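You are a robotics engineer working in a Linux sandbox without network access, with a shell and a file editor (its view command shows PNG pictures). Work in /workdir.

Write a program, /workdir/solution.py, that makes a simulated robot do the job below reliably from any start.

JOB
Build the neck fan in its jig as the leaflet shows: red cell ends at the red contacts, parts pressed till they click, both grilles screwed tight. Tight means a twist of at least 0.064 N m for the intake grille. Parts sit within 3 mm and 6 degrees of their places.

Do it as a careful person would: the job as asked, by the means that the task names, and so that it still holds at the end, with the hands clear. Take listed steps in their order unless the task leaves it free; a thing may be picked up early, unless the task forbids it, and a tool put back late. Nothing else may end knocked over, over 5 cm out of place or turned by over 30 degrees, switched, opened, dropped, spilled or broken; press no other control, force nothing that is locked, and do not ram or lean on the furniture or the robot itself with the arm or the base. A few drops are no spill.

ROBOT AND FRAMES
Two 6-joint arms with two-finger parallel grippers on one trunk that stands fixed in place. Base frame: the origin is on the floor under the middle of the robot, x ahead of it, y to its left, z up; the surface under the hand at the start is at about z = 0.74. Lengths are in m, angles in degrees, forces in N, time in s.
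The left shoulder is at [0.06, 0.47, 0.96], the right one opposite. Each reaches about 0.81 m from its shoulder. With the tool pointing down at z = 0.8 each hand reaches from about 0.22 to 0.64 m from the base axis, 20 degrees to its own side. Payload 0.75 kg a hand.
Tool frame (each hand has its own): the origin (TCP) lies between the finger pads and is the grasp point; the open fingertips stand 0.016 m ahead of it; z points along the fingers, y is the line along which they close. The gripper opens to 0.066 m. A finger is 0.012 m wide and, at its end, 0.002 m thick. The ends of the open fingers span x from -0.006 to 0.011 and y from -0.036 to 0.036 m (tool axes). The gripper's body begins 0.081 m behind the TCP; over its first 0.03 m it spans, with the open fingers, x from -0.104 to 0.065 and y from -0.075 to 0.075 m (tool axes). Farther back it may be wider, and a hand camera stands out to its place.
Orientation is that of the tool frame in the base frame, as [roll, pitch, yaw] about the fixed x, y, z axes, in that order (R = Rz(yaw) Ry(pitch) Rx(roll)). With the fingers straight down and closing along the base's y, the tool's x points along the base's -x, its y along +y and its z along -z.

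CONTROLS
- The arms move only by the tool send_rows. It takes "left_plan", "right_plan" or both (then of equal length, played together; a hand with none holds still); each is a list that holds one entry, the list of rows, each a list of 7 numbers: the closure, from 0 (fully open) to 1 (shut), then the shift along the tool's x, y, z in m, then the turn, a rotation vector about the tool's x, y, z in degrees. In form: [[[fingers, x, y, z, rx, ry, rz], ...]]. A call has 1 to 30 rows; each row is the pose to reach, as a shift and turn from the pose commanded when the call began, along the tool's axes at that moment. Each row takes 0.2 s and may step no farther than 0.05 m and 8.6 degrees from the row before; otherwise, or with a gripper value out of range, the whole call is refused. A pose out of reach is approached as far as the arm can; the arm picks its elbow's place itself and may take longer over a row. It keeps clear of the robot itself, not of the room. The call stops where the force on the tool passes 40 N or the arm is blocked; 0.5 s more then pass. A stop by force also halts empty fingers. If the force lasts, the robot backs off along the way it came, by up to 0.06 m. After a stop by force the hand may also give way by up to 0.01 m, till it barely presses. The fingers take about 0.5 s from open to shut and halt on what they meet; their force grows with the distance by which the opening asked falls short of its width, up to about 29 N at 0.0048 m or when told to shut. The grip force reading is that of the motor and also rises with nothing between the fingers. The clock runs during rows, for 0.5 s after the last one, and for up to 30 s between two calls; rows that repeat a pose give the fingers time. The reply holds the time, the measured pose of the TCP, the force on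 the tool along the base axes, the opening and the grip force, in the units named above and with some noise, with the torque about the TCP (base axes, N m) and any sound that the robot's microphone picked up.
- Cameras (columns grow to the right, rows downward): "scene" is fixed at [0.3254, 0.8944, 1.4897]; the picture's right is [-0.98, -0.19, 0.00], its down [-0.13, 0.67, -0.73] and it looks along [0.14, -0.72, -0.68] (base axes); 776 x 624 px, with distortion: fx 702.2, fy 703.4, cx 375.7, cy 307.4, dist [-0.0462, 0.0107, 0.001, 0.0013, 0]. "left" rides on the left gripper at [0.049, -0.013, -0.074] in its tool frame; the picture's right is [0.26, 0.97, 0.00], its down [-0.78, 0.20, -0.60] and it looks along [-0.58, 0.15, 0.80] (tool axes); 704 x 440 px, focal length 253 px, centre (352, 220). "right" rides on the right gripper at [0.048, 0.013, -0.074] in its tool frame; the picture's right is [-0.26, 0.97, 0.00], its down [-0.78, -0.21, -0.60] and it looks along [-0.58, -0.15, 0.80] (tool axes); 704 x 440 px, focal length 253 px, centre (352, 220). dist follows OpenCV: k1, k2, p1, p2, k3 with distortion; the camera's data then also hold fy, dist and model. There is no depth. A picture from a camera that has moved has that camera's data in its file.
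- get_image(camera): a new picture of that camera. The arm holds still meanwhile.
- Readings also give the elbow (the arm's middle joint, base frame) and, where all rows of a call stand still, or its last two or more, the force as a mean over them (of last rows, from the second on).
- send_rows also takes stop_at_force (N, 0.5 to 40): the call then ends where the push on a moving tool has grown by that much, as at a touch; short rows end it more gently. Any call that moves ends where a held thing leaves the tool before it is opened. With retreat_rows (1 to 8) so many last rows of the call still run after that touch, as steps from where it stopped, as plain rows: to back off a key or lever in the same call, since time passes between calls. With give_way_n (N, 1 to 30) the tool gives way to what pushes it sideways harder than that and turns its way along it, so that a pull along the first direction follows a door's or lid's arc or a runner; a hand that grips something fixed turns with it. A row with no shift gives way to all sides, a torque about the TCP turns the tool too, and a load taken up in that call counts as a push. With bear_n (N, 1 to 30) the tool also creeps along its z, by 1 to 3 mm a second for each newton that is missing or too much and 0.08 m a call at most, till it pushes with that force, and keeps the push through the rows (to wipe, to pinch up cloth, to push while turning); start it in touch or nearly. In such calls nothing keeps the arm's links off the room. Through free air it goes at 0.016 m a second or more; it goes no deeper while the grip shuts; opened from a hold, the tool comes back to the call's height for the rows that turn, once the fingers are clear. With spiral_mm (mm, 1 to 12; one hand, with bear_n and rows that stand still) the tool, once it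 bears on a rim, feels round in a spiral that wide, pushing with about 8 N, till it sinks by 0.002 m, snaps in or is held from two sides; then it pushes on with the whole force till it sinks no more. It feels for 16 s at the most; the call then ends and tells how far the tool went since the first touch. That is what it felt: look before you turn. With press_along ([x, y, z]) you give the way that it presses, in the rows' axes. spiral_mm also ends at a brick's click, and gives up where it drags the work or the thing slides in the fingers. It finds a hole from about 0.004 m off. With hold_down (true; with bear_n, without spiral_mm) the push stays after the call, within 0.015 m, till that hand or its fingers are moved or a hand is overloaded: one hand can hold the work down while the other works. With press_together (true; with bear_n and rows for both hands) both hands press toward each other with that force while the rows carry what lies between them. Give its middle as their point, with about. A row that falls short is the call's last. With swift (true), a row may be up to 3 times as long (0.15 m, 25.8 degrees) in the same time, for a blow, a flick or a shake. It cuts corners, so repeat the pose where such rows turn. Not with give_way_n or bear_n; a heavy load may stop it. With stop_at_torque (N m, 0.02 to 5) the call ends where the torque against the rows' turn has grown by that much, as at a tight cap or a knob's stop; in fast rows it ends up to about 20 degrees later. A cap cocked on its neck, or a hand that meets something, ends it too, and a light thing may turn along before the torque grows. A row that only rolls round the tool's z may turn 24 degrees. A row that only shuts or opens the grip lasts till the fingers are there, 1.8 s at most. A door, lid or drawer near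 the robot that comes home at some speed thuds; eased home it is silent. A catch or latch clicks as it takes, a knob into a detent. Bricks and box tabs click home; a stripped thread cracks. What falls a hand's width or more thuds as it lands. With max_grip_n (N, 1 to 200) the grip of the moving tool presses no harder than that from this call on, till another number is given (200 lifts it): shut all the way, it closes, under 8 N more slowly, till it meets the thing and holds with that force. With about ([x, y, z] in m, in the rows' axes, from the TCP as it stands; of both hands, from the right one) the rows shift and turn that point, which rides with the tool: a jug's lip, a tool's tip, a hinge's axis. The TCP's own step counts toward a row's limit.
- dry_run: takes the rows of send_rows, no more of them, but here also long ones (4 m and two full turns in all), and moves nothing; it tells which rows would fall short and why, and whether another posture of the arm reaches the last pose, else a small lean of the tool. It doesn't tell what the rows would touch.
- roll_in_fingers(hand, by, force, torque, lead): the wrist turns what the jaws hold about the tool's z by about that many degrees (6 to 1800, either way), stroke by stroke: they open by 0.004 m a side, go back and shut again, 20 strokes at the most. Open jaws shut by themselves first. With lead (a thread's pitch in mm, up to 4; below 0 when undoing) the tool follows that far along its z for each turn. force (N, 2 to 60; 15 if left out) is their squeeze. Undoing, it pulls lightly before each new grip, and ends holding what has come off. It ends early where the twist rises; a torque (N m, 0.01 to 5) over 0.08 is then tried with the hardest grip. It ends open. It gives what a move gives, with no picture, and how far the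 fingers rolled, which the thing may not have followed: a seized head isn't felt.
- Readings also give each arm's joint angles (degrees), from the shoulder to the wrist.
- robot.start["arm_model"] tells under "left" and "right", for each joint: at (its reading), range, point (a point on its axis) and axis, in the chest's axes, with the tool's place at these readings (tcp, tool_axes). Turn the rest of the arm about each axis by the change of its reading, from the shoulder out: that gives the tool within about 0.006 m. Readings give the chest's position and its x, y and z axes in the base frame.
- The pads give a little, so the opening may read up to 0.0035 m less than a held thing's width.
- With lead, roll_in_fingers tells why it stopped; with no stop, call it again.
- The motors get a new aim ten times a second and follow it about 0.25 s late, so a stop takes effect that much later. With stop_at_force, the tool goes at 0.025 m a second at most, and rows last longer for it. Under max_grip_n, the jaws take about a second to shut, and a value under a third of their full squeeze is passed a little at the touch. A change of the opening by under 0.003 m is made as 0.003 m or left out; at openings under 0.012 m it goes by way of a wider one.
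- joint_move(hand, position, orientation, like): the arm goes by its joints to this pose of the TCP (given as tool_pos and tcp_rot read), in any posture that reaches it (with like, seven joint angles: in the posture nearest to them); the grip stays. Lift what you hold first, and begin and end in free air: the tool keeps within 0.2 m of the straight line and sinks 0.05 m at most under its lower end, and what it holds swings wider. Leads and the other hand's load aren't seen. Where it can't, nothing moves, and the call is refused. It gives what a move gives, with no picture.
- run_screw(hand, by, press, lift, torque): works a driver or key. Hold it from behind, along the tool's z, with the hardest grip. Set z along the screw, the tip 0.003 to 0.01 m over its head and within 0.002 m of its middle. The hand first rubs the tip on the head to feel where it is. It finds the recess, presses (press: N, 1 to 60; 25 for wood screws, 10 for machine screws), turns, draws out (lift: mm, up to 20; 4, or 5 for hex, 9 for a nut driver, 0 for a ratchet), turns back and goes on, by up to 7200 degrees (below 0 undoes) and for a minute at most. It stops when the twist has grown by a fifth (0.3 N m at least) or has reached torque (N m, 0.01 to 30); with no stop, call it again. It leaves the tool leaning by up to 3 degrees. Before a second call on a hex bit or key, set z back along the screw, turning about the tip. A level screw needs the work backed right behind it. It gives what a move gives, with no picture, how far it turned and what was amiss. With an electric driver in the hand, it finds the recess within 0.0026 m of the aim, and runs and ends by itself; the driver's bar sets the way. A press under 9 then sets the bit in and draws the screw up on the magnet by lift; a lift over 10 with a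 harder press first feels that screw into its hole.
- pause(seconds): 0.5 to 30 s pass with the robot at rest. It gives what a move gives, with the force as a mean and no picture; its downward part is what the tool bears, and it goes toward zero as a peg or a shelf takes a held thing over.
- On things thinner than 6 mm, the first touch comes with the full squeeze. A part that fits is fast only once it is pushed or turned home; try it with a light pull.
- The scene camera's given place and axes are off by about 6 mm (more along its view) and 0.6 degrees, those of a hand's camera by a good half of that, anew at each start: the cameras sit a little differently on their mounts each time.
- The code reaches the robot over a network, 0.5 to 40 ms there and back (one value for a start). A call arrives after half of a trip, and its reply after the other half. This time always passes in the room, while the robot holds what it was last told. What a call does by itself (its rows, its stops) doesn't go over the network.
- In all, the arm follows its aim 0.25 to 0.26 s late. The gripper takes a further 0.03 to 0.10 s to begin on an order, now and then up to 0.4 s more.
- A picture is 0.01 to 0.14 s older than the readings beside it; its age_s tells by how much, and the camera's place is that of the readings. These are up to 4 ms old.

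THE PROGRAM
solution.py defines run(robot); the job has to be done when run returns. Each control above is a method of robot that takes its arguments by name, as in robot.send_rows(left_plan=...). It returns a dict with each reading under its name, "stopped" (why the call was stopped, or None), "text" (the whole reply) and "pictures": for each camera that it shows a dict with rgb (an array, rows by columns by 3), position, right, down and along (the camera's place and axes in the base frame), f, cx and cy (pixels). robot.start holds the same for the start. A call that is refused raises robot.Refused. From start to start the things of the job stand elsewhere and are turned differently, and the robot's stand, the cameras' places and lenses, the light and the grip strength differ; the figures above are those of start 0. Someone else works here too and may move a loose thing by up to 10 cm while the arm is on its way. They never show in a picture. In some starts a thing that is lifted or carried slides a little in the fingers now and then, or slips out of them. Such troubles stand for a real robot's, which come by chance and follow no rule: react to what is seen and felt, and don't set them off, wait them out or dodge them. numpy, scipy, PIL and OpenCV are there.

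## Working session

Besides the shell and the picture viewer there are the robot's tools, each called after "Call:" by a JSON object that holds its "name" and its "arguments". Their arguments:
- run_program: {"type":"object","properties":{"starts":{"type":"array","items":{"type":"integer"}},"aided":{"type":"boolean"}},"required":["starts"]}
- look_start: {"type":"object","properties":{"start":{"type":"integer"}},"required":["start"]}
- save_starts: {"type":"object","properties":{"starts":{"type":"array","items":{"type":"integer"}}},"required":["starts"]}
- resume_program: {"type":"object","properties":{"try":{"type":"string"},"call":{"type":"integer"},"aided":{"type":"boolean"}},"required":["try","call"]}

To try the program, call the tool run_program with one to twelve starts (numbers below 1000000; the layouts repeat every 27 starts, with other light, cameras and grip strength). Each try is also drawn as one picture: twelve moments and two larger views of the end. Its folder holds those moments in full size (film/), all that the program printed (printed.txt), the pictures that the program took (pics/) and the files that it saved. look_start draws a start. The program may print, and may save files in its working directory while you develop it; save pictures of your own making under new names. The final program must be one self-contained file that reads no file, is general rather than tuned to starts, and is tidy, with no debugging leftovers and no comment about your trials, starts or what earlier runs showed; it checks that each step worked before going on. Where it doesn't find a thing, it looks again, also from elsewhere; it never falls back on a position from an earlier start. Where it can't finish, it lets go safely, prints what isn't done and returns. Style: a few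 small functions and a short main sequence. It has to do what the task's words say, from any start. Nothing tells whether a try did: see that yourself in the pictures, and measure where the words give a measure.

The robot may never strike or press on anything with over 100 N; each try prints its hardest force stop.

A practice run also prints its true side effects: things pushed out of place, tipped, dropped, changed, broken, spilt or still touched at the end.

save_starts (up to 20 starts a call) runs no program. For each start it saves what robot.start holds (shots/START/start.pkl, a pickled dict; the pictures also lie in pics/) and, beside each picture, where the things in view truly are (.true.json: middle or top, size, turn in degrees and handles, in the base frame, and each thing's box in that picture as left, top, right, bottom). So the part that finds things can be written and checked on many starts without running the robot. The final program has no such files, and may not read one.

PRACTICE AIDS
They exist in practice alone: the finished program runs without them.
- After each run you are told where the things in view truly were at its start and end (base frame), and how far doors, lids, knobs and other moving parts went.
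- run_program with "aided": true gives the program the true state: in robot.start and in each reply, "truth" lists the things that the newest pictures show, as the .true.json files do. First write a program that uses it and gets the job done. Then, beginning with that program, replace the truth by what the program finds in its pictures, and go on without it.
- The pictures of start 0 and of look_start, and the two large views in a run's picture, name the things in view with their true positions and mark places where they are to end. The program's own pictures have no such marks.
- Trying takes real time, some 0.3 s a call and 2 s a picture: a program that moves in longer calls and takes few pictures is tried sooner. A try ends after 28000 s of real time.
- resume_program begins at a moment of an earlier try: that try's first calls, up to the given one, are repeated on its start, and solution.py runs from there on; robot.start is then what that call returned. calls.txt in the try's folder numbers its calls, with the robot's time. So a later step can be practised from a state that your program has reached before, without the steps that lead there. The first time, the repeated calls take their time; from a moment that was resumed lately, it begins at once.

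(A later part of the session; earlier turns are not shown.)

Call:
{"name": "run_program", "arguments": {"starts": [164,166,168,169,174,175,177,178,179,180,181,182], "aided": false}}

```text
start 164: the program ran to its end; ended at 2568 s after 1567 calls; force stops 1, the hardest at 44 N; side effects: neck shell was pushed out of place; picture: runs/048_start164/film.png
truly, at the start (base frame, m): blower motor middle [0.502, -0.107, 0.745], turned 146.0 degrees; white impeller middle [0.324, -0.132, 0.749], turned 173.0 degrees; purple cell middle [0.31, 0.344, 0.754], turned -92.0 degrees; charge board middle [0.361, 0.248, 0.748], turned -135.0 degrees; socket cover middle [0.505, 0.26, 0.749], turned -90.0 degrees; intake grille middle [0.488, -0.166, 0.745], turned -92.0 degrees; blower motor middle [0.302, -0.211, 0.745], turned -140.0 degrees; white impeller middle [0.411, -0.204, 0.749], turned 155.0 degrees; purple cell middle [0.308, 0.3, 0.754], turned -92.0 degrees; switch board middle [0.252, -0.275, 0.746], turned -100.0 degrees; button cover middle [0.454, 0.423, 0.749], turned -118.0 degrees; intake grille middle [0.337, -0.318, 0.745], turned -15.0 degrees; orange button middle [0.281, -0.018, 0.745], turned 13.0 degrees; neck pad middle [0.577, -0.243, 0.747], turned -102.0 degrees; neck fan shell middle [0.454, 0.07, 0.765], turned -90.0 degrees; cell cradle middle [0.309, 0.323, 0.744], turned -92.0 degrees
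truly, at the end (base frame, m): white impeller middle [0.229, 0.066, 0.762], turned -153.0 degrees; socket cover middle [0.283, 0.069, 0.771], turned -86.0 degrees; intake grille middle [0.228, 0.065, 0.781], turned -116.0 degrees; button cover middle [0.292, -0.063, 0.765], turned -86.0 degrees; intake grille middle [0.236, -0.067, 0.777], turned 92.0 degrees; neck pad middle [0.577, -0.243, 0.747], turned -102.0 degrees; cell cradle middle [0.309, 0.322, 0.744], turned -92.0 degrees; neck fan shell middle [0.316, 0.005, 0.769], turned -86.0 degrees
grille: it does not get tight
grille: it is not where it was
grille: it was not found
grille: it was not found
grille: it was not found
grille: it was not found
Stopped: the grille could not be fitted.
Not done: grille, pad, button

start 166: the program ran to its end; ended at 2071 s after 1380 calls; force stops 0; side effects: none; picture: runs/048_start166/film.png
truly, at the start (base frame, m): blower motor middle [0.297, -0.358, 0.745], turned 75.0 degrees; white impeller middle [0.353, -0.212, 0.749], turned -95.0 degrees; purple cell middle [0.318, 0.221, 0.754], turned -69.0 degrees; charge board middle [0.581, -0.158, 0.748], turned -122.0 degrees; socket cover middle [0.552, 0.238, 0.749], turned -123.0 degrees; intake grille middle [0.471, -0.131, 0.745], turned 163.0 degrees; blower motor middle [0.323, -0.016, 0.745], turned -90.0 degrees; white impeller middle [0.452, -0.208, 0.749], turned -148.0 degrees; purple cell middle [0.334, 0.18, 0.754], turned -69.0 degrees; switch board middle [0.27, -0.097, 0.746], turned -160.0 degrees; button cover middle [0.607, 0.375, 0.749], turned 92.0 degrees; intake grille middle [0.473, -0.319, 0.745], turned -124.0 degrees; orange button middle [0.298, 0.108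, 0.745], turned -117.0 degrees; neck pad middle [0.671, -0.256, 0.747], turned 112.0 degrees; cell cradle middle [0.326, 0.202, 0.744], turned -69.0 degrees; neck fan shell middle [0.503, 0.02, 0.765], turned -90.0 degrees
truly, at the end (base frame, m): white impeller middle [0.419, -0.046, 0.762], turned -97.0 degrees; charge board middle [0.54, 0.085, 0.764], turned 89.0 degrees; socket cover middle [0.475, 0.086, 0.767], turned -90.0 degrees; intake grille middle [0.421, 0.086, 0.781], turned 164.0 degrees; white impeller middle [0.421, 0.086, 0.762], turned -118.0 degrees; button cover middle [0.474, -0.046, 0.767], turned -91.0 degrees; intake grille middle [0.419, -0.046, 0.781], turned -93.0 degrees; orange button middle [0.538, -0.047, 0.782], turned -148.0 degrees; neck pad middle [0.589, 0.019, 0.769], turned -91.0 degrees; cell cradle middle [0.326, 0.201, 0.744], turned -69.0 degrees
The neck fan is built.

start 168: the program ran to its end; ended at 2039 s after 1360 calls; force stops 0; side effects: none; picture: runs/048_start168/film.png
truly, at the start (base frame, m): blower motor middle [0.652, -0.114, 0.745], turned 89.0 degrees; white impeller middle [0.319, 0.13, 0.749], turned -60.0 degrees; purple cell middle [0.307, 0.339, 0.754], turned -68.0 degrees; charge board middle [0.321, -0.117, 0.748], turned -92.0 degrees; socket cover middle [0.497, 0.31, 0.749], turned -82.0 degrees; intake grille middle [0.54, -0.07, 0.745], turned 5.0 degrees; blower motor middle [0.286, 0.065, 0.745], turned -135.0 degrees; white impeller middle [0.385, -0.235, 0.749], turned -112.0 degrees; purple cell middle [0.323, 0.298, 0.754], turned -68.0 degrees; switch board middle [0.342, -0.007, 0.746], turned -148.0 degrees; button cover middle [0.522,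 0.48, 0.749], turned 12.0 degrees; intake grille middle [0.485, -0.15, 0.745], turned -97.0 degrees; orange button middle [0.312, -0.153, 0.745], turned -94.0 degrees; neck pad middle [0.641, -0.204, 0.747], turned 19.0 degrees; neck fan shell middle [0.504, 0.12, 0.765], turned -90.0 degrees; cell cradle middle [0.314, 0.319, 0.744], turned -68.0 degrees
truly, at the end (base frame, m): socket cover middle [0.474, 0.186, 0.767], turned -90.0 degrees; intake grille middle [0.419, 0.186, 0.781], turned 35.0 degrees; white impeller middle [0.419, 0.054, 0.762], turned -141.0 degrees; switch board middle [0.538, 0.054, 0.769], turned -88.0 degrees; button cover middle [0.474, 0.054, 0.767], turned -90.0 degrees; intake grille middle [0.419, 0.054, 0.781], turned -81.0 degrees; orange button middle [0.538, 0.054, 0.782], turned -49.0 degrees; neck pad middle [0.588, 0.12, 0.769], turned -90.0 degrees; cell cradle middle [0.314, 0.319, 0.744], turned -68.0 degrees; neck fan shell middle [0.503, 0.12, 0.765], turned -90.0 degrees
The neck fan is built.

start 169: the program ran to its end; ended at 1934 s after 1282 calls; force stops 0; side effects: none; picture: runs/048_start169/film.png
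truly, at the start (base frame, m): blower motor middle [0.357, -0.122, 0.745], turned -72.0 degrees; white impeller middle [0.489, -0.197, 0.749], turned -146.0 degrees; purple cell middle [0.259, 0.338, 0.754], turned -80.0 degrees; charge board middle [0.27, 0.174, 0.748], turned -86.0 degrees; socket cover middle [0.514, 0.402, 0.749], turned -67.0 degrees; intake grille middle [0.469, -0.013, 0.745], turned -34.0 degrees; blower motor middle [0.262, 0.06, 0.745], turned 33.0 degrees; white impeller middle [0.343, -0.174, 0.749], turned 0.0 degrees; purple cell middle [0.266, 0.294, 0.754], turned -80.0 degrees; switch board middle [0.249, 0.218, 0.746], turned 84.0 degrees; button cover middle [0.399, 0.577, 0.749], turned -101.0 degrees; intake grille middle [0.278, -0.056, 0.745], turned -114.0 degrees; orange button middle [0.365, -0.038, 0.745], turned -56.0 degrees; neck pad middle [0.494, -0.108, 0.747], turned 1.0 degrees; cell cradle middle [0.262, 0.317, 0.744], turned -80.0 degrees; neck fan shell middle [0.453, 0.17, 0.765], turned -90.0 degrees
truly, at the end (base frame, m): white impeller middle [0.37, 0.104, 0.762], turned -85.0 degrees; charge board middle [0.489, 0.236, 0.764], turned -91.0 degrees; socket cover middle [0.425, 0.236, 0.767], turned -90.0 degrees; intake grille middle [0.37, 0.236, 0.781], turned 177.0 degrees; white impeller middle [0.37, 0.236, 0.762], turned 60.0 degrees; switch board middle [0.489, 0.104, 0.769], turned -90.0 degrees; button cover middle [0.425, 0.104, 0.767], turned -90.0 degrees; intake grille middle [0.37, 0.104, 0.781], turned -147.0 degrees; orange button middle [0.489, 0.104, 0.782], turned -11.0 degrees; neck pad middle [0.539, 0.17, 0.769], turned -90.0 degrees; cell cradle middle [0.262, 0.317, 0.744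], turned -80.0 degrees; neck fan shell middle [0.454, 0.17, 0.765], turned -90.0 degrees
The neck fan is built.

start 174: the program ran to its end; ended at 1958 s after 1328 calls; force stops 0; side effects: none; picture: runs/048_start174/film.png
truly, at the start (base frame, m): blower motor middle [0.285, -0.092, 0.745], turned -179.0 degrees; white impeller middle [0.34, -0.178, 0.749], turned -87.0 degrees; purple cell middle [0.345, 0.237, 0.754], turned -88.0 degrees; charge board middle [0.299, 0.121, 0.748], turned 150.0 degrees; socket cover middle [0.532, 0.252, 0.749], turned -98.0 degrees; intake grille middle [0.525, -0.213, 0.745], turned 179.0 degrees; blower motor middle [0.41, -0.257, 0.745], turned 130.0 degrees; white impeller middle [0.37, -0.357, 0.749], turned 105.0 degrees; purple cell middle [0.347, 0.193, 0.754], turned -88.0 degrees; switch board middle [0.451, -0.165, 0.746], turned 43.0 degrees; button cover middle [0.467, 0.343, 0.749], turned -90.0 degrees; intake grille middle [0.576, -0.374, 0.745], turned -81.0 degrees; orange button middle [0.305, -0.256, 0.745], turned 27.0 degrees; neck pad middle [0.633, -0.212, 0.747], turned 78.0 degrees; cell cradle middle [0.346, 0.217, 0.744], turned -88.0 degrees; neck fan shell middle [0.503, 0.02, 0.765], turned -90.0 degrees
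truly, at the end (base frame, m): white impeller middle [0.421, 0.086, 0.762], turned -43.0 degrees; charge board middle [0.54, 0.086, 0.764], turned 90.0 degrees; socket cover middle [0.476, 0.086, 0.767], turned -90.0 degrees; intake grille middle [0.421, 0.086, 0.781], turned -137.0 degrees; white impeller middle [0.421, -0.046, 0.762], turned 114.0 degrees; switch board middle [0.54, -0.046, 0.769], turned 90.0 degrees; button cover middle [0.475, -0.046, 0.767], turned -90.0 degrees; intake grille middle [0.421, -0.046, 0.781], turned -36.0 degrees; orange button middle [0.54, -0.046, 0.782], turned -94.0 degrees; neck pad middle [0.59, 0.02, 0.769], turned -90.0 degrees; cell cradle middle [0.346, 0.217, 0.744], turned -88.0 degrees
impeller: it is not where it was
The neck fan is built.

start 175: the program ran to its end; ended at 1869 s after 1255 calls; force stops 0; side effects: none; picture: runs/048_start175/film.png
truly, at the start (base frame, m): blower motor middle [0.246, 0.238, 0.745], turned 23.0 degrees; white impeller middle [0.319, -0.229, 0.749], turned -19.0 degrees; purple cell middle [0.255, 0.341, 0.754], turned -83.0 degrees; charge board middle [0.35, 0.326, 0.748], turned 22.0 degrees; socket cover middle [0.546, 0.312, 0.749], turned -91.0 degrees; intake grille middle [0.431, -0.065, 0.745], turned -84.0 degrees; blower motor middle [0.293, -0.124, 0.745], turned -101.0 degrees; white impeller middle [0.491, -0.291, 0.749], turned 101.0 degrees; purple cell middle [0.261, 0.298, 0.754], turned -83.0 degrees; switch board middle [0.256, 0.059, 0.746], turned 155.0 degrees; button cover middle [0.407, 0.478, 0.749], turned -108.0 degrees; intake grille middle [0.358, -0.109, 0.745], turned -178.0 degrees; orange button middle [0.479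, -0.211, 0.745], turned 138.0 degrees; neck pad middle [0.581, -0.149, 0.747], turned 72.0 degrees; neck fan shell middle [0.453, 0.12, 0.765], turned -90.0 degrees; cell cradle middle [0.258, 0.321, 0.744], turned -83.0 degrees
truly, at the end (base frame, m): white impeller middle [0.37, 0.185, 0.762], turned 26.0 degrees; charge board middle [0.489, 0.186, 0.764], turned 90.0 degrees; socket cover middle [0.424, 0.185, 0.767], turned -90.0 degrees; intake grille middle [0.37, 0.185, 0.781], turned -59.0 degrees; white impeller middle [0.37, 0.053, 0.762], turned 117.0 degrees; switch board middle [0.489, 0.054, 0.769], turned -89.0 degrees; button cover middle [0.425, 0.053, 0.767], turned -90.0 degrees; intake grille middle [0.37, 0.053, 0.781], turned -149.0 degrees; orange button middle [0.489, 0.054, 0.782], turned -132.0 degrees; neck pad middle [0.539, 0.12, 0.769], turned -90.0 degrees; cell cradle middle [0.258, 0.321, 0.744], turned -83.0 degrees; neck fan shell middle [0.454, 0.119, 0.765], turned -90.0 degrees
The neck fan is built.

start 177: the program ran to its end; ended at 1975 s after 1332 calls; force stops 2, the hardest at 43 N; side effects: none; picture: runs/048_start177/film.png
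truly, at the start (base frame, m): blower motor middle [0.309, 0.029, 0.745], turned -122.0 degrees; white impeller middle [0.324, 0.142, 0.749], turned 158.0 degrees; purple cell middle [0.394, 0.281, 0.754], turned -66.0 degrees; charge board middle [0.3, -0.234, 0.748], turned 157.0 degrees; socket cover middle [0.562, 0.235, 0.749], turned -76.0 degrees; intake grille middle [0.5, -0.161, 0.745], turned -146.0 degrees; blower motor middle [0.596, -0.151, 0.745], turned -83.0 degrees; white impeller middle [0.451, -0.351, 0.749], turned -132.0 degrees; purple cell middle [0.411, 0.24, 0.754], turned -66.0 degrees; switch board middle [0.309, 0.289, 0.746], turned 47.0 degrees; button cover middle [0.455, 0.427, 0.749], turned -141.0 degrees; intake grille middle [0.482, -0.248, 0.745], turned -30.0 degrees; orange button middle [0.302, -0.108, 0.745], turned -143.0 degrees; neck pad middle [0.608, -0.248, 0.747], turned 174.0 degrees; neck fan shell middle [0.503, 0.02, 0.765], turned -90.0 degrees; cell cradle middle [0.402, 0.262, 0.744], turned -66.0 degrees
truly, at the end (base frame, m): charge board middle [0.539, 0.087, 0.764], turned 90.0 degrees; socket cover middle [0.474, 0.086, 0.767], turned -90.0 degrees; intake grille middle [0.42, 0.086, 0.781], turned -118.0 degrees; white impeller middle [0.42, -0.046, 0.762], turned -86.0 degrees; switch board middle [0.539, -0.045, 0.769], turned -89.0 degrees; button cover middle [0.475, -0.046, 0.767], turned -90.0 degrees; intake grille middle [0.42, -0.046, 0.781], turned -14.0 degrees; orange button middle [0.539, -0.045, 0.782], turned -70.0 degrees; neck pad middle [0.589, 0.021, 0.769], turned -90.0 degrees; cell cradle middle [0.402, 0.261, 0.744], turned -66.0 degrees
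The neck fan is built.

start 178: the program ran to its end; ended at 1961 s after 1262 calls; force stops 2, the hardest at 40 N; side effects: none; picture: runs/048_start178/film.png
truly, at the start (base frame, m): blower motor middle [0.245, -0.016, 0.745], turned 167.0 degrees; white impeller middle [0.329, -0.117, 0.749], turned 43.0 degrees; purple cell middle [0.271, 0.321, 0.754], turned -88.0 degrees; charge board middle [0.239, -0.186, 0.748], turned -155.0 degrees; socket cover middle [0.493, 0.269, 0.749], turned -107.0 degrees; intake grille middle [0.479, -0.124, 0.745], turned -93.0 degrees; blower motor middle [0.451, -0.339, 0.745], turned -1.0 degrees; white impeller middle [0.343, -0.193, 0.749], turned -65.0 degrees; purple cell middle [0.272, 0.277, 0.754], turned -88.0 degrees; switch board middle [0.258, -0.233, 0.746], turned -15.0 degrees; button cover middle [0.456, 0.44, 0.749], turned 59.0 degrees; intake grille middle [0.456, -0.247, 0.745], turned -83.0 degrees; orange button middle [0.273, 0.063, 0.745], turned 102.0 degrees; neck pad middle [0.558, -0.208, 0.747], turned -91.0 degrees; neck fan shell middle [0.453, 0.07, 0.765], turned -90.0 degrees; cell cradle middle [0.272, 0.3, 0.744], turned -88.0 degrees
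truly, at the end (base frame, m): white impeller middle [0.37, 0.135, 0.762], turned 88.0 degrees; socket cover middle [0.425, 0.135, 0.767], turned -90.0 degrees; intake grille middle [0.37, 0.135, 0.781], turned -108.0 degrees; white impeller middle [0.37, 0.003, 0.762], turned -93.0 degrees; switch board middle [0.489, 0.003, 0.769], turned -90.0 degrees; button cover middle [0.425, 0.003, 0.767], turned -90.0 degrees; intake grille middle [0.37, 0.003, 0.781], turned -95.0 degrees; orange button middle [0.489, 0.003, 0.782], turned 177.0 degrees; neck pad middle [0.539, 0.069, 0.769], turned -90.0 degrees; cell cradle middle [0.272, 0.3, 0.744], turned -88.0 degrees; neck fan shell middle [0.453, 0.069, 0.765], turned -90.0 degrees
The neck fan is built.

start 179: the program ran to its end; ended at 2122 s after 1385 calls; force stops 2, the hardest at 40 N; side effects: none; picture: runs/048_start179/film.png
truly, at the start (base frame, m): blower motor middle [0.286, 0.008, 0.745], turned -166.0 degrees; white impeller middle [0.245, -0.309, 0.749], turned 83.0 degrees; purple cell middle [0.261, 0.287, 0.754], turned -76.0 degrees; charge board middle [0.43, -0.161, 0.748], turned 7.0 degrees; socket cover middle [0.529, 0.257, 0.749], turned -98.0 degrees; intake grille middle [0.527, -0.128, 0.745], turned -44.0 degrees; blower motor middle [0.356, -0.204, 0.745], turned 118.0 degrees; white impeller middle [0.277, -0.185, 0.749], turned 121.0 degrees; purple cell middle [0.272, 0.244, 0.754], turned -76.0 degrees; switch board middle [0.38, -0.141, 0.746], turned 106.0 degrees; button cover middle [0.475, 0.413, 0.749], turned 144.0 degrees; intake grille middle [0.453, -0.259, 0.745], turned 82.0 degrees; orange button middle [0.637, -0.117, 0.745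], turned -14.0 degrees; neck pad middle [0.675, -0.189, 0.747], turned 170.0 degrees; neck fan shell middle [0.454, 0.07, 0.765], turned -90.0 degrees; cell cradle middle [0.266, 0.267, 0.744], turned -76.0 degrees
truly, at the end (base frame, m): white impeller middle [0.371, 0.004, 0.762], turned -140.0 degrees; socket cover middle [0.425, 0.136, 0.767], turned -90.0 degrees; intake grille middle [0.371, 0.136, 0.781], turned -14.0 degrees; white impeller middle [0.371, 0.136, 0.762], turned 152.0 degrees; switch board middle [0.49, 0.004, 0.769], turned 90.0 degrees; button cover middle [0.425, 0.004, 0.767], turned -90.0 degrees; intake grille middle [0.371, 0.004, 0.781], turned 102.0 degrees; orange button middle [0.49, 0.004, 0.782], turned -27.0 degrees; neck pad middle [0.539, 0.071, 0.769], turned -90.0 degrees; cell cradle middle [0.266, 0.267, 0.744], turned -75.0 degrees; neck fan shell middle [0.454, 0.07, 0.765], turned -90.0 degrees
motor: it missed its place
motor: it is not where it was
The neck fan is built.

start 180: the program ran to its end; ended at 1908 s after 1284 calls; force stops 0; side effects: none; picture: runs/048_start180/film.png
truly, at the start (base frame, m): blower motor middle [0.571, -0.136, 0.745], turned 160.0 degrees; white impeller middle [0.257, -0.175, 0.749], turned 35.0 degrees; purple cell middle [0.259, 0.262, 0.754], turned -90.0 degrees; charge board middle [0.32, 0.388, 0.748], turned -48.0 degrees; socket cover middle [0.496, 0.251, 0.749], turned -75.0 degrees; intake grille middle [0.341, -0.118, 0.745], turned 44.0 degrees; blower motor middle [0.42, -0.134, 0.745], turned -157.0 degrees; white impeller middle [0.258, -0.101, 0.749], turned 70.0 degrees; purple cell middle [0.259, 0.218, 0.754], turned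 -90.0 degrees; switch board middle [0.311, 0.008, 0.746], turned 139.0 degrees; button cover middle [0.557, 0.433, 0.749], turned -125.0 degrees; intake grille middle [0.368, -0.267, 0.745], turned 120.0 degrees; orange button middle [0.482, -0.079, 0.745], turned -138.0 degrees; neck pad middle [0.522, -0.305, 0.747], turned -64.0 degrees; neck fan shell middle [0.454, 0.07, 0.765], turned -90.0 degrees; cell cradle middle [0.259, 0.241, 0.744], turned -90.0 degrees
truly, at the end (base frame, m): white impeller middle [0.37, 0.005, 0.762], turned 36.0 degrees; charge board middle [0.489, 0.137, 0.764], turned -90.0 degrees; socket cover middle [0.424, 0.137, 0.767], turned -90.0 degrees; intake grille middle [0.37, 0.137, 0.781], turned 18.0 degrees; white impeller middle [0.37, 0.137, 0.762], turned -34.0 degrees; button cover middle [0.424, 0.005, 0.767], turned -90.0 degrees; intake grille middle [0.37, 0.005, 0.781], turned 121.0 degrees; orange button middle [0.489, 0.005, 0.782], turned -167.0 degrees; neck pad middle [0.538, 0.071, 0.769], turned -90.0 degrees; neck fan shell middle [0.453, 0.071, 0.765], turned -90.0 degrees
The neck fan is built.

start 181: the program ran to its end; ended at 2021 s after 1359 calls; force stops 0; side effects: none; picture: runs/048_start181/film.png
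truly, at the start (base frame, m): blower motor middle [0.312, -0.131, 0.745], turned 165.0 degrees; white impeller middle [0.305, -0.391, 0.749], turned -151.0 degrees; purple cell middle [0.304, 0.307, 0.754], turned -99.0 degrees; charge board middle [0.402, 0.206, 0.748], turned -63.0 degrees; socket cover middle [0.55, 0.441, 0.749], turned -52.0 degrees; intake grille middle [0.531, -0.167, 0.745], turned -79.0 degrees; blower motor middle [0.35, -0.325, 0.745], turned 22.0 degrees; white impeller middle [0.516, -0.325, 0.749], turned 106.0 degrees; purple cell middle [0.297, 0.264, 0.754], turned -99.0 degrees; switch board middle [0.243, 0.205, 0.746], turned 140.0 degrees; button cover middle [0.464, 0.307, 0.749], turned -90.0 degrees; intake grille middle [0.593, -0.272, 0.745], turned 173.0 degrees; orange button middle [0.257, 0.09, 0.745], turned -105.0 degrees; neck pad middle [0.459, -0.248, 0.747], turned -2.0 degrees; neck fan shell middle [0.453, 0.02, 0.765], turned -90.0 degrees; cell cradle middle [0.301, 0.287, 0.744], turned -99.0 degrees
truly, at the end (base frame, m): socket cover middle [0.425, 0.086, 0.767], turned -90.0 degrees; intake grille middle [0.371, 0.086, 0.781], turned -63.0 degrees; white impeller middle [0.371, 0.086, 0.762], turned 168.0 degrees; switch board middle [0.489, -0.046, 0.769], turned 90.0 degrees; button cover middle [0.425, -0.046, 0.767], turned -90.0 degrees; intake grille middle [0.37, -0.046, 0.781], turned -108.0 degrees; orange button middle [0.489, -0.046, 0.782], turned 150.0 degrees; neck pad middle [0.539, 0.02, 0.769], turned -90.0 degrees; cell cradle middle [0.301, 0.286, 0.744], turned -99.0 degrees
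cell: it slipped out of the fingers
The neck fan is built.

start 182: the program ran to its end; ended at 1995 s after 1333 calls; force stops 0; side effects: none; picture: runs/048_start182/film.png
truly, at the start (base frame, m): blower motor middle [0.324, -0.109, 0.745], turned 169.0 degrees; white impeller middle [0.396, -0.192, 0.749], turned -50.0 degrees; purple cell middle [0.326, 0.2, 0.754], turned -117.0 degrees; charge board middle [0.332, -0.027, 0.748], turned 23.0 degrees; socket cover middle [0.595, 0.295, 0.749], turned 11.0 degrees; intake grille middle [0.485, -0.148, 0.745], turned -179.0 degrees; blower motor middle [0.463, -0.39, 0.745], turned 49.0 degrees; white impeller middle [0.396, -0.317, 0.749], turned 96.0 degrees; purple cell middle [0.306, 0.16, 0.754], turned -117.0 degrees; switch board middle [0.505, 0.258, 0.746], turned 65.0 degrees; button cover middle [0.425, 0.385, 0.749], turned 20.0 degrees; intake grille middle [0.505, -0.25, 0.745], turned -152.0 degrees; orange button middle [0.655, -0.114, 0.745], turned 88.0 degrees; neck pad middle [0.637, -0.323, 0.747], turned -112.0 degrees; cell cradle middle [0.317, 0.181, 0.744], turned -117.0 degrees; neck fan shell middle [0.503, 0.02, 0.765], turned -90.0 degrees
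truly, at the end (base frame, m): white impeller middle [0.421, 0.086, 0.762], turned -8.0 degrees; charge board middle [0.54, 0.086, 0.764], turned 90.0 degrees; socket cover middle [0.475, 0.086, 0.767], turned -90.0 degrees; intake grille middle [0.421, 0.086, 0.781], turned -179.0 degrees; white impeller middle [0.421, -0.046, 0.762], turned 112.0 degrees; button cover middle [0.475, -0.046, 0.767], turned -90.0 degrees; intake grille middle [0.421, -0.046, 0.781], turned -121.0 degrees; orange button middle [0.54, -0.046, 0.782], turned 163.0 degrees; neck pad middle [0.589, 0.02, 0.769], turned -90.0 degrees; cell cradle middle [0.316, 0.18, 0.744], turned -117.0 degrees
The neck fan is built.
```

```bash
cd /workdir && cp solution.py /tmp/solution_048.py && cp -r src /tmp/src_bak6 && ls runs/048_start164 runs/048_start164/film && cat dev/rp.py && cat dev/sm.py && grep -n "" runs/048_start164/calls.txt | sed -n 1,5p | cut -c1-400
```

```text
runs/048_start164:
calls.txt
film
film.png
pics
printed.txt
solution.py

runs/048_start164/film:
00_0s.png
01_46s.png
02_142s.png
03_222s.png
04_349s.png
05_544s.png
06_849s.png
07_1053s.png
08_1303s.png
09_1605s.png
10_2083s.png
11_2568s.png
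import sys,re
d,a,b=sys.argv[1],int(sys.argv[2]),int(sys.argv[3]); side=sys.argv[4] if len(sys.argv)>4 else 'left'
for l in open(f'/workdir/runs/{d}/replies.txt'):
    n=int(l.split()[0][1:])
    if a<=n<=b:
        P=[p.strip() for p in l.split('|')]
        keep=[P[0][:90]]+[p.replace(side+'_','').replace('tool_pos: ','').replace('tcp_rot: ','').replace('gripper_width','w').replace('finger_force','g').replace('joint angles','q').replace('force','f').replace('moment','m') for p in P[1:] if p and not p.startswith(('chest','left joints','right joints','stops so','pictures',{'left':'right_','right':'left_'}[side],side+'_elbow',side+'_mean'))]
        print(' '.join(keep)[:330])
import sys,re,glob
for d in sys.argv[1:]:
  for f in sorted(glob.glob(f'/workdir/runs/{d}')):
    import os
    p=f+'/log.txt' if os.path.exists(f+'/log.txt') else f+'/printed.txt'
    print('#####',f.split('/')[-1]); cur=''; ck=''; last=None
    for l in open(p):
        l=l.rstrip(); s=l.strip()
        if s.startswith('CK'): ck=s.split()[2]; continue
        if s.startswith('=='):
            if cur: print(cur)
            m=re.match(r'== (.*) (left|right) (FINAL|to) (\[.*?\]) from (\[.*?\]) lean (\S+) (\S+) width (\S+)',s)
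            r=lambda t:','.join(str(round(float(x))) for x in t.strip('[]').split())
            cur=f'{ck} {m[1][:6]} {m[2][0].upper()} {r(m[5])}>{"F" if m[3]=="FINAL" else r(m[4])} {float(m[6]):.0f}/{float(m[7]):.0f} w{m[8]}'
        elif s.startswith('closed'): cur+=' c'+s.split()[1]
        elif s.startswith(('touch','spiral')): v=s.split('[')[1].split(']')[0].split(); cur+=f' {s[0]}({float(v[0]):.1f},{float(v[1]):.1f},{float(v[2]):.1f})'
        elif s.startswith('press'): t=s.split(); cur+=' P'+(t[-2].split('/')[-1] if len(t)>2 else '')+('!' if t[-1]=='True' else 'x')
        elif s.startswith('stroke'): cur+=' ~'+str(-round(float(s.split()[3])))
        elif s.startswith('twist'): cur+='.'
        elif s.startswith('lies'): cur+=' '+s
        elif 'STOPPED' in s or 'REFUSED' in s: cur+=' {'+s[:110]+'}'
        elif 'heard' in s:
            if 'snap' not in s: cur+=' {'+s+'}'
        elif re.match(r'^[A-Za-z ]+: ',l) or l.startswith(('The neck','wall')):
            if s!=last: cur+=' **'+s
            last=s; continue
        else: continue
        last=None
    print(cur)
1:1 1.9 s joint_move
2:2 3.3 s joint_move
3:3 3.3 s get_image
4:4 5.0 s joint_move
5:5 5.0 s get_image
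```

View /workdir/runs/048_start164/film.png

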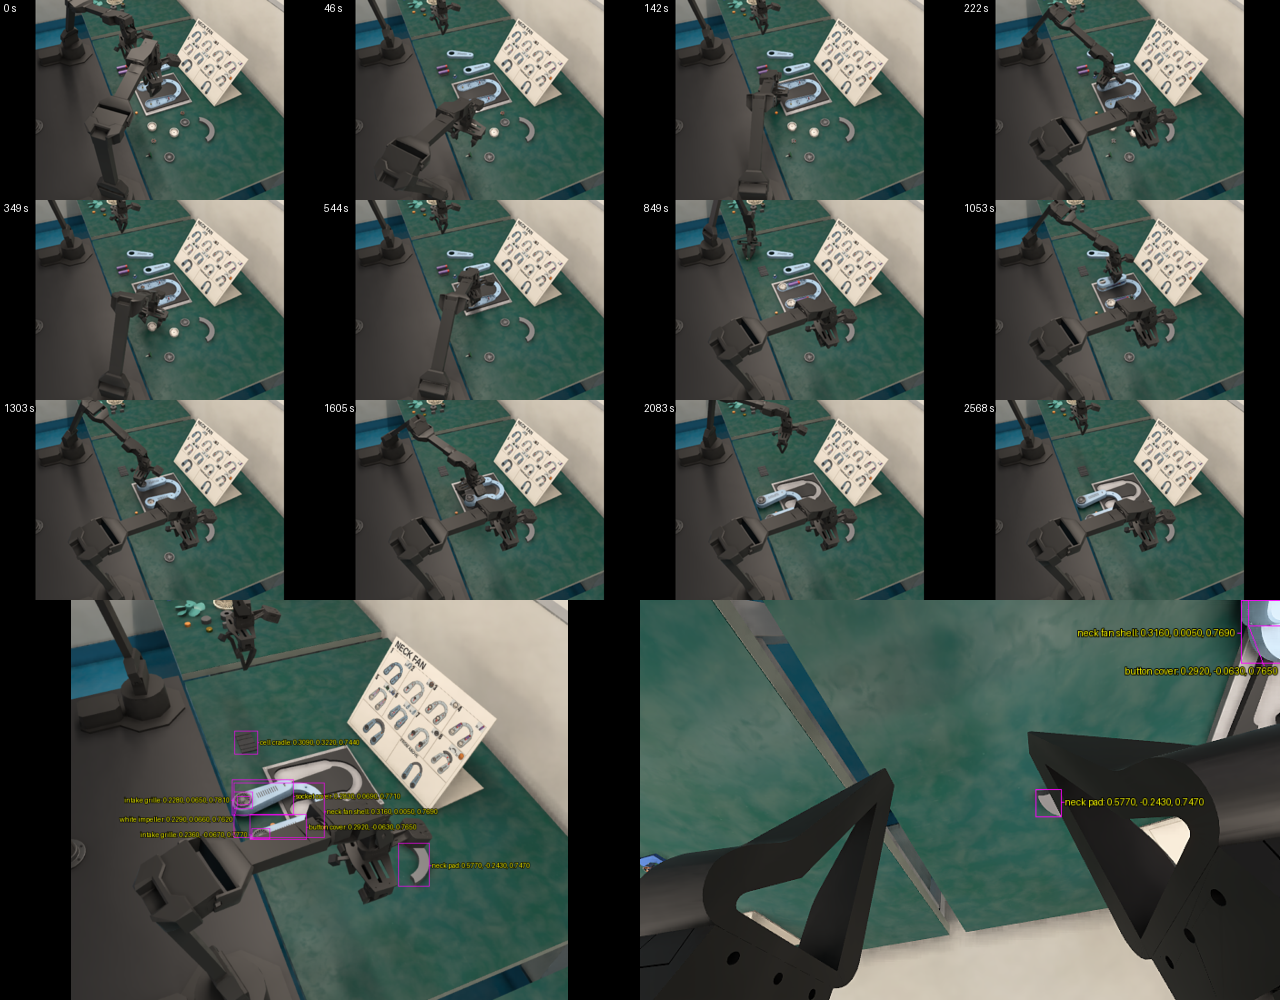

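```bash
cd /workdir && awk '{print $1,$2,$4,$5,$6,$7,$8,$9,$10}' runs/048_start164/calls.txt | sed -n 940,1400p | awk '{k=$3" "$4" "$5" "$6; if(k==p){n++} else {if(p)print s, p, "x"n; p=k; s=$1" "$2; n=1}} END{print s,p,n}' | head -220; ls runs/048_start164/pics | tail -80 | tr '\n' ' '
```

```text
940 1420.4 send_rows    x7
947 1436.1 joint_move    x3
950 1439.1 get_image    x1
951 1441.1 send_rows    x14
965 1467.0 joint_move    x3
968 1470.0 get_image    x1
969 1472.1 send_rows    x16
985 1495.9 joint_move    x3
988 1498.5 get_image    x1
989 1501.9 send_rows    x6
995 1508.4 get_image    x1
996 1509.4 send_rows    x8
1004 1525.2 joint_move    x2
1006 1526.8 get_image    x1
1007 1529.3 send_rows    x6
1013 1536.1 get_image    x1
1014 1537.4 send_rows    x13
1027 1572.2 joint_move    x5
1032 1577.7 get_image    x1
1033 1580.0 send_rows    x25
1058 1607.1 joint_move    x1
1059 1607.1 get_image    x1
1060 1609.2 send_rows    x14
1074 1632.9 joint_move    x3
1077 1635.8 get_image    x1
1078 1638.0 send_rows    x25
1103 1666.4 joint_move    x1
1104 1666.4 get_image    x1
1105 1667.5 send_rows    x25
1130 1696.1 joint_move    x2
1132 1697.5 get_image    x1
1133 1699.4 send_rows    x13
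1146 1720.4 joint_move    x3
1149 1723.3 get_image    x1
1150 1725.2 send_rows    x10
1160 1747.8 joint_move    x3
1163 1750.8 get_image    x1
1164 1752.7 send_rows    x14
1178 1774.8 joint_move    x3
1181 1777.7 get_image    x1
1182 1779.6 send_rows    x16
1198 1803.9 joint_move    x3
1201 1806.9 get_image    x1
1202 1808.7 send_rows    x15
1217 1840.4 joint_move    x3
1220 1843.8 get_image    x1
1221 1844.9 send_rows    x18
1239 1870.4 joint_move    x1
1240 1870.5 get_image    x1
1241 1871.8 joint_move    x1
1242 1871.8 get_image    x1
1243 1877.4 joint_move    x3
1246 1880.6 get_image    x1
1247 1881.8 joint_move    x5
1252 1887.0 get_image    x1
1253 1898.1 joint_move    x4
1257 1902.3 get_image    x1
1258 1907.6 joint_move    x2
1260 1909.3 get_image    x1
1261 1910.9 joint_move    x3
1264 1913.7 get_image    x1
1265 1922.7 joint_move    x4
1269 1927.0 get_image    x1
1270 1928.6 joint_move    x3
1273 1931.3 get_image    x1
1274 1938.5 joint_move    x3
1277 1941.2 get_image    x1
1278 1945.9 joint_move    x3
1281 1948.8 get_image    x1
1282 1950.4 joint_move    x3
1285 1953.4 get_image    x1
1286 1963.5 joint_move    x4
1290 1967.8 get_image    x1
1291 1969.2 joint_move    x3
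1294 1971.8 get_image    x1
1295 1979.0 joint_move    x4
1299 1983.1 get_image    x1
1300 1988.4 joint_move    x2
1302 1990.3 get_image    x1
1303 1991.7 joint_move    x2
1305 1993.1 get_image    x1
1306 2003.7 joint_move    x4
1310 2007.9 get_image    x1
1311 2013.1 joint_move    x2
1313 2014.4 get_image    x1
1314 2019.7 joint_move    x2
1316 2020.9 get_image    x1
1317 2022.2 joint_move    x1
1318 2022.2 get_image    x1
1319 2033.9 joint_move    x2
1321 2035.2 get_image    x1
1322 2039.3 joint_move    x1
1323 2039.4 get_image    x1
1324 2041.0 joint_move    x3
1327 2043.9 get_image    x1
1328 2055.2 joint_move    x4
1332 2059.1 get_image    x1
1333 2063.9 joint_move    x1
1334 2063.9 get_image    x1
1335 2068.1 joint_move    x2
1337 2069.3 get_image    x1
1338 2073.9 joint_move    x1
1339 2073.9 get_image    x1
1340 2078.4 joint_move    x1
1341 2078.4 get_image    x1
1342 2083.5 joint_move    x3
1345 2086.7 get_image    x1
1346 2087.9 joint_move    x5
1351 2093.2 get_image    x1
1352 2106.0 joint_move    x4
1356 2110.3 get_image    x1
1357 2115.5 joint_move    x1
1358 2115.5 get_image    x1
1359 2117.2 joint_move    x3
1362 2119.9 get_image    x1
1363 2132.3 joint_move    x4
1367 2136.6 get_image    x1
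1368 2138.3 joint_move    x3
1371 2141.2 get_image    x1
1372 2148.9 joint_move    x5
1377 2154.6 get_image    x1
1378 2160.2 joint_move    x3
1381 2163.2 get_image    x1
1382 2168.8 joint_move    x1
1383 2168.8 get_image    x1
1384 2174.4 joint_move    x2
1386 2175.8 get_image    x1
1387 2181.8 joint_move    x1
1388 2181.9 get_image    x1
1389 2186.2 joint_move    x2
1391 2187.5 get_image    x1
1392 2192.5 joint_move    x1
1393 2192.5 get_image    x1
1394 2196.4 joint_move    x2
1396 2197.8 get_image    x1
1397 2202.4 joint_move    x1
1398 2202.5 get_image    x1
1399 2206.8 joint_move    x1
1400 2206.9 get_image    1
451_left.json 451_left.png 463_left.json 463_left.png 472_left.json 472_left.png 487_left.json 487_left.png 495_left.json 495_left.png 508_left.json 508_left.png 519_left.json 519_left.png 537_right.json 537_right.png 544_right.json 544_right.png 555_right.json 555_right.png 576_left.json 576_left.png 583_left.json 583_left.png 598_left.json 598_left.png 617_left.json 617_left.png 625_left.json 625_left.png 640_left.json 640_left.png 649_left.json 649_left.png 671_left.json 671_left.png 680_left.json 680_left.png 694_left.json 694_left.png 701_left.json 701_left.png 721_left.json 721_left.png 730_left.json 730_left.png 741_left.json 741_left.png 751_left.json 751_left.png 782_left.json 782_left.png 789_left.json 789_left.png 802_left.json 802_left.png 810_left.json 810_left.png 837_right.json 837_right.png 845_right.json 845_right.png 857_right.json 857_right.png 886_left.json 886_left.png 893_left.json 893_left.png 903_left.json 903_left.png 911_left.json 911_left.png 933_left.json 933_left.png 953_left.json 953_left.png 973_left.json 973_left.png 991_left.json 991_left.png 
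```

```bash
cd /workdir && cat dev/build.py; cat dev/empty.py; ls dev; grep -n "def stroke" -A45 src/g_work.py
```

```text
"""build.py experiment.py [steps run@call ...]"""
import sys,glob,base64
s=''.join(open(f).read() for f in sorted(glob.glob('/workdir/src/[a-y]_*.py')))
s+=open('/workdir/dev/harness.py').read()
B=[]
for a in sys.argv[3:]:
    run,n=a.split('@'); f=glob.glob(f'/workdir/runs/*{run}/ck_*_{n}.pkl')[-1]; print(f); B.append((int(n),base64.b64encode(open(f,'rb').read())))
s+=f'\nBLOBS={B!r}\nMORE={int(sys.argv[2]) if B else 0}\n'
s+=open(sys.argv[1]).read()
compile(s,'solution.py','exec'); open('/workdir/solution.py','w').write(s)

base.py
build.py
cams.pkl
crop.py
ed.py
empty.py
exp_servo.py
exp_survey.py
f1.py
f2.py
f3.py
f4.py
f5.py
final.py
finger1.pkl
finger2.pkl
geo.py
harness.py
hv.py
hv2.py
hv3.py
hv4.py
hv5.py
kin.py
l1.py
l2.py
last.sh
ld.py
leaflets.pkl
lib.py
lv.py
lv2.py
lv3.py
lv4.py
m1.py
m2.py
m3.py
m4.py
m5.py
m6.py
m7.py
mont.py
p1.py
pad1.py
parts1.py
pd.py
plot.py
q1.py
q2.py
q3.py
rp.py
s1.py
shell1.pkl
shell2.pkl
shell3.pkl
shell4.pkl
short.py
sm.py
snaps.py
sv.py
t1.py
t10.py
t11.py
t2.py
t3.py
t4.py
t5.py
t6.py
t6b.py
t7.py
t8.py
t9.py
tools.py
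tr.py
v1.py
x1.py
x2.py
x3.py
x4.py
x5.py
x6.py
x7.py
x8.py
254:def stroke(arm, axis, angle):
255-    """Turns the grille while bearing on it; returns how far, and whether it came to a stop and then bore a firm twist."""
256-    start = arm.tool
257-    arm.wind(axis, max(angle, 5), stop_at_torque=0.1, **arm.bearing(3))
258-    turned, stopped = abs(to_twist(arm.tool @ inv(start))[5]), bool(arm.reply['stopped'])
259-    log('  stroke', angle, 'did', -turned, arm.q, (arm.tool @ TIP)[:3, 3], arm.opening, arm.force, arm.moment, (arm.reply['stopped'] or '')[:50])
260-    for _ in range(10):
261-        if stopped and arm.moment[2] < FIRM:
262-            arm.wind(axis, 2)
263-            log('     twist', arm.moment, to_twist(arm.tool @ inv(start))[5], (arm.tool @ TIP)[:3, 3], arm.opening)
264-    return turned, stopped and arm.moment[2] >= FIRM
265-
266-
267-def screw(bench, part, arm, shell):
268-    """Turns the held grille down its thread, stroke by stroke. A stop before the thread's end has to be met twice."""
269-    relief, axis = Relief(bench.scene(without=part)), part.goal[:3, 3]
270-    angle = free_turn(arm, shift(*axis) @ CLOCKWISE @ shift(*-axis) @ arm.tool, relief)[0]
271-    turner, start, span = best_stroke(bench, part, relief)
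272-    arm.load, part.pose, left = None, shift(z=1.5) @ part.goal, THREAD
273-    for _ in range(1800 // max(span, 40)):
274-        turned, firm = stroke(arm, apply(shell, axis), angle)
275-        arm.open_to(66)
276-        rise(arm, 25)
277-        if firm and turned > left:
278-            return
279-        arm, angle, left = turner, span, 0 if firm else left - turned
280-        arm.open_to(66)
281-        bench.travel(arm, arm.joints(shift(z=35) @ start))
282-        shell = sight_shell(bench, arm, arm.view(*arm.photograph()))
283-        lower(arm, shell @ start, 1.5)
284-        arm.open_to(0)
285-        log('  regrip', (arm.tool @ TIP)[:3, 3], arm.opening)
286-    raise Trouble('it does not get tight')
287-
288-
289-def mount(bench, part, leg):
290-    shell = set_in(bench, leg.arm, leg.target)
291-    if part.name == 'grille':
292-        screw(bench, part, leg.arm, shell)
293-    else:
294-        snap_in(bench, part, leg.arm, shell @ leg.target @ leg.arm.grip)
295-    part.pose, part.fitted = part.goal, True
296-
297-
298-# ---------------------------------------------------------------- the job
299-
```

```bash
cd /workdir && ls runs/048_start164/pics | grep png | sort -n | awk -F_ '$1>880 && $1<1330' | tr '\n' ' '; cat runs/048_start164/pics/991_left.json; cat dev/mont.py; sed -n '1014,1130p' runs/048_start164/calls.txt | awk '{printf "%s:%s:%s ", $1,$2,substr($4,1,1)}'; grep -v "send_rows$\|joint_move$\|get_image$" runs/048_start164/calls.txt | head
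```

```text
886_left.png 893_left.png 903_left.png 911_left.png 933_left.png 953_left.png 973_left.png 991_left.png 1009_left.png 1028_left.png 1048_right.png 1055_right.png 1067_right.png 1074_right.png 1093_left.png 1121_left.png 1139_left.png 1166_left.png 1195_left.png 1212_left.png 1226_left.png 1244_left.png 1265_left.png 1284_left.png 1304_left.png 1306_left.png 1311_right.png 1317_right.png 1322_left.png 1325_right.png 1329_right.png {"position": [0.3252, 0.1598, 0.8975], "right": [0.4605, 0.8862, 0.0512], "down": [0.708, -0.4014, 0.581], "along": [0.5354, -0.2313, -0.8123], "f": 253.0, "cx": 352.0, "cy": 220.0, "age_s": 0.116}import sys
from PIL import Image, ImageDraw
# mont.py out cols scale rot files...
out,cols,sc,rot=sys.argv[1],int(sys.argv[2]),float(sys.argv[3]),int(sys.argv[4])
fs=sys.argv[5:]
ims=[Image.open(f).convert('RGB').rotate(rot,expand=True) for f in fs]
ims=[i.resize((int(i.width*sc),int(i.height*sc)),Image.LANCZOS) for i in ims]
w=max(i.width for i in ims);h=max(i.height for i in ims)
M=Image.new('RGB',(cols*w,-(-len(ims)//cols)*h))
for k,i in enumerate(ims):
    ImageDraw.Draw(i).text((3,3),fs[k].split('/')[-1],fill=(255,255,0))
    M.paste(i,((k%cols)*w,(k//cols)*h))
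M.save(out)
1014:1537.4:s 1015:1538.4:s 1016:1539.3:s 1017:1540.2:s 1018:1541.2:s 1019:1542.1:s 1020:1558.9:s 1021:1562.5:s 1022:1563.8:s 1023:1565.2:s 1024:1567.1:s 1025:1569.7:s 1026:1570.8:s 1027:1572.2:j 1028:1573.6:j 1029:1574.9:j 1030:1576.3:j 1031:1577.7:j 1032:1577.7:g 1033:1580.0:s 1034:1581.0:s 1035:1581.9:s 1036:1582.8:s 1037:1583.8:s 1038:1584.7:s 1039:1585.7:s 1040:1586.6:s 1041:1588.1:s 1042:1590.4:s 1043:1591.1:s 1044:1591.9:s 1045:1592.6:s 1046:1593.3:s 1047:1594.1:s 1048:1594.8:s 1049:1595.6:s 1050:1596.3:s 1051:1597.0:s 1052:1597.8:s 1053:1599.1:s 1054:1600.5:s 1055:1602.2:s 1056:1604.5:s 1057:1605.7:s 1058:1607.1:j 1059:1607.1:g 1060:1609.2:s 1061:1610.5:s 1062:1611.5:s 1063:1612.4:s 1064:1613.3:s 1065:1614.3:s 1066:1615.2:s 1067:1616.5:s 1068:1623.3:s 1069:1624.6:s 1070:1626.0:s 1071:1627.9:s 1072:1630.2:s 1073:1631.4:s 1074:1632.9:j 1075:1634.3:j 1076:1635.8:j 1077:1635.8:g 1078:1638.0:s 1079:1639.4:s 1080:1640.3:s 1081:1641.2:s 1082:1642.2:s 1083:1643.1:s 1084:1644.0:s 1085:1645.0:s 1086:1646.3:s 1087:1649.3:s 1088:1650.1:s 1089:1650.8:s 1090:1651.6:s 1091:1652.3:s 1092:1653.0:s 1093:1653.8:s 1094:1654.5:s 1095:1655.2:s 1096:1656.0:s 1097:1656.7:s 1098:1658.1:s 1099:1659.4:s 1100:1661.4:s 1101:1663.7:s 1102:1664.8:s 1103:1666.4:j 1104:1666.4:g 1105:1667.5:s 1106:1668.4:s 1107:1669.3:s 1108:1670.3:s 1109:1671.2:s 1110:1672.2:s 1111:1673.1:s 1112:1674.0:s 1113:1675.0:s 1114:1675.9:s 1115:1676.9:s 1116:1677.8:s 1117:1678.8:s 1118:1679.9:s 1119:1683.4:s 1120:1684.1:s 1121:1684.8:s 1122:1685.6:s 1123:1686.3:s 1124:1687.0:s 1125:1688.2:s 1126:1689.5:s 1127:1691.5:s 1128:1693.6:s 1129:1694.7:s 1130:1696.1:j 
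```

```bash
cd /workdir/runs/048_start164/pics && python ../../../dev/mont.py /workdir/v/a.png 3 0.9 0 1067_right.png 1074_right.png 1093_left.png 1121_left.png 1139_left.png 1166_left.png 1195_left.png 1212_left.png 1226_left.png 1244_left.png 1265_left.png 1284_left.png; for f in 1067_right 1074_right 1093_left 1121_left 1139_left 1166_left 1195_left 1212_left 1226_left 1244_left 1265_left 1284_left; do echo $f $(cut -c1-190 $f.json); done; sed -n '1130,1240p' ../calls.txt | awk '{printf "%s:%s:%s ", $1,$2,substr($4,1,1)}'
```

```text
1067_right {"position": [0.3217, 0.0004, 0.924], "right": [-0.0512, 0.9971, -0.0566], "down": [0.8042, 0.0748, 0.5898], "along": [0.5923, -0.0153, -0.8056], "f": 253.0, "cx": 352.0, "cy": 220.0, "age_s
1074_right {"position": [0.3226, 0.0043, 0.8828], "right": [-0.0504, 0.9969, -0.0606], "down": [0.7999, 0.0766, 0.5952], "along": [0.5979, -0.0185, -0.8014], "f": 253.0, "cx": 352.0, "cy": 220.0, "age_
1093_left {"position": [0.3208, 0.0173, 0.8939], "right": [0.282, 0.9574, 0.0619], "down": [0.7574, -0.2617, 0.5982], "along": [0.589, -0.1218, -0.7989], "f": 253.0, "cx": 352.0, "cy": 220.0, "age_s":
1121_left {"position": [0.3203, 0.0164, 0.895], "right": [0.2924, 0.9546, 0.0566], "down": [0.7546, -0.2667, 0.5995], "along": [0.5874, -0.1327, -0.7983], "f": 253.0, "cx": 352.0, "cy": 220.0, "age_s"
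1139_left {"position": [0.32, 0.016, 0.894], "right": [0.2889, 0.9553, 0.0632], "down": [0.7553, -0.268, 0.5981], "along": [0.5884, -0.125, -0.7989], "f": 253.0, "cx": 352.0, "cy": 220.0, "age_s": 0.0
1166_left {"position": [0.3259, 0.0198, 0.883], "right": [0.2819, 0.9567, 0.0728], "down": [0.7643, -0.2698, 0.5858], "along": [0.58, -0.1095, -0.8072], "f": 253.0, "cx": 352.0, "cy": 220.0, "age_s":
1195_left {"position": [0.321, 0.0165, 0.8855], "right": [0.2881, 0.9554, 0.0655], "down": [0.7595, -0.2696, 0.5921], "along": [0.5832, -0.1207, -0.8033], "f": 253.0, "cx": 352.0, "cy": 220.0, "age_s"
1212_left {"position": [0.3237, 0.0188, 0.894], "right": [0.2846, 0.9567, 0.0619], "down": [0.7584, -0.2641, 0.5959], "along": [0.5865, -0.1225, -0.8006], "f": 253.0, "cx": 352.0, "cy": 220.0, "age_s"
1226_left {"position": [0.3201, 0.0167, 0.8937], "right": [0.2888, 0.9552, 0.0643], "down": [0.7559, -0.2687, 0.5971], "along": [0.5876, -0.1238, -0.7996], "f": 253.0, "cx": 352.0, "cy": 220.0, "age_s
1244_left {"position": [0.3202, 0.0163, 0.8935], "right": [0.2879, 0.9557, 0.0608], "down": [0.7564, -0.2658, 0.5977], "along": [0.5874, -0.1261, -0.7994], "f": 253.0, "cx": 352.0, "cy": 220.0, "age_s
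1265_left {"position": [0.3198, 0.0166, 0.8937], "right": [0.2921, 0.9541, 0.0651], "down": [0.7554, -0.2718, 0.5963], "along": [0.5866, -0.1251, -0.8002], "f": 253.0, "cx": 352.0, "cy": 220.0, "age_s
1284_left {"position": [0.3193, 0.0177, 0.8802], "right": [0.2927, 0.953, 0.0784], "down": [0.7648, -0.2824, 0.579], "along": [0.574, -0.1095, -0.8115], "f": 253.0, "cx": 352.0, "cy": 220.0, "age_s":
1130:1696.1:j 1131:1697.5:j 1132:1697.5:g 1133:1699.4:s 1134:1700.3:s 1135:1701.3:s 1136:1702.2:s 1137:1703.2:s 1138:1704.1:s 1139:1705.6:s 1140:1710.4:s 1141:1711.9:s 1142:1713.2:s 1143:1715.2:s 1144:1717.7:s 1145:1718.9:s 1146:1720.4:j 1147:1721.8:j 1148:1723.3:j 1149:1723.3:g 1150:1725.2:s 1151:1726.8:s 1152:1727.7:s 1153:1729.7:s 1154:1738.0:s 1155:1739.5:s 1156:1740.9:s 1157:1742.8:s 1158:1745.2:s 1159:1746.3:s 1160:1747.8:j 1161:1749.2:j 1162:1750.7:j 1163:1750.8:g 1164:1752.7:s 1165:1754.0:s 1166:1755.0:s 1167:1755.9:s 1168:1756.8:s 1169:1757.8:s 1170:1758.7:s 1171:1760.2:s 1172:1765.0:s 1173:1766.5:s 1174:1767.9:s 1175:1769.8:s 1176:1772.2:s 1177:1773.3:s 1178:1774.8:j 1179:1776.2:j 1180:1777.7:j 1181:1777.7:g 1182:1779.6:s 1183:1781.2:s 1184:1782.1:s 1185:1783.1:s 1186:1784.1:s 1187:1785.0:s 1188:1786.0:s 1189:1786.9:s 1190:1787.8:s 1191:1789.4:s 1192:1794.1:s 1193:1795.7:s 1194:1797.0:s 1195:1798.9:s 1196:1801.3:s 1197:1802.4:s 1198:1803.9:j 1199:1805.4:j 1200:1806.8:j 1201:1806.9:g 1202:1808.7:s 1203:1810.1:s 1204:1811.0:s 1205:1812.0:s 1206:1812.9:s 1207:1813.8:s 1208:1814.8:s 1209:1815.7:s 1210:1817.2:s 1211:1822.0:s 1212:1827.9:s 1213:1829.3:s 1214:1831.2:s 1215:1833.0:s 1216:1838.9:s 1217:1840.4:j 1218:1842.3:j 1219:1843.8:j 1220:1843.8:g 1221:1844.9:s 1222:1845.8:s 1223:1846.8:s 1224:1847.7:s 1225:1848.6:s 1226:1849.6:s 1227:1850.5:s 1228:1851.5:s 1229:1852.4:s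 1230:1853.3:s 1231:1854.3:s 1232:1855.8:s 1233:1857.1:s 1234:1858.5:s 1235:1859.8:s 1236:1861.5:s 1237:1867.3:s 1238:1869.6:s 1239:1870.4:j 1240:1870.5:g 
```

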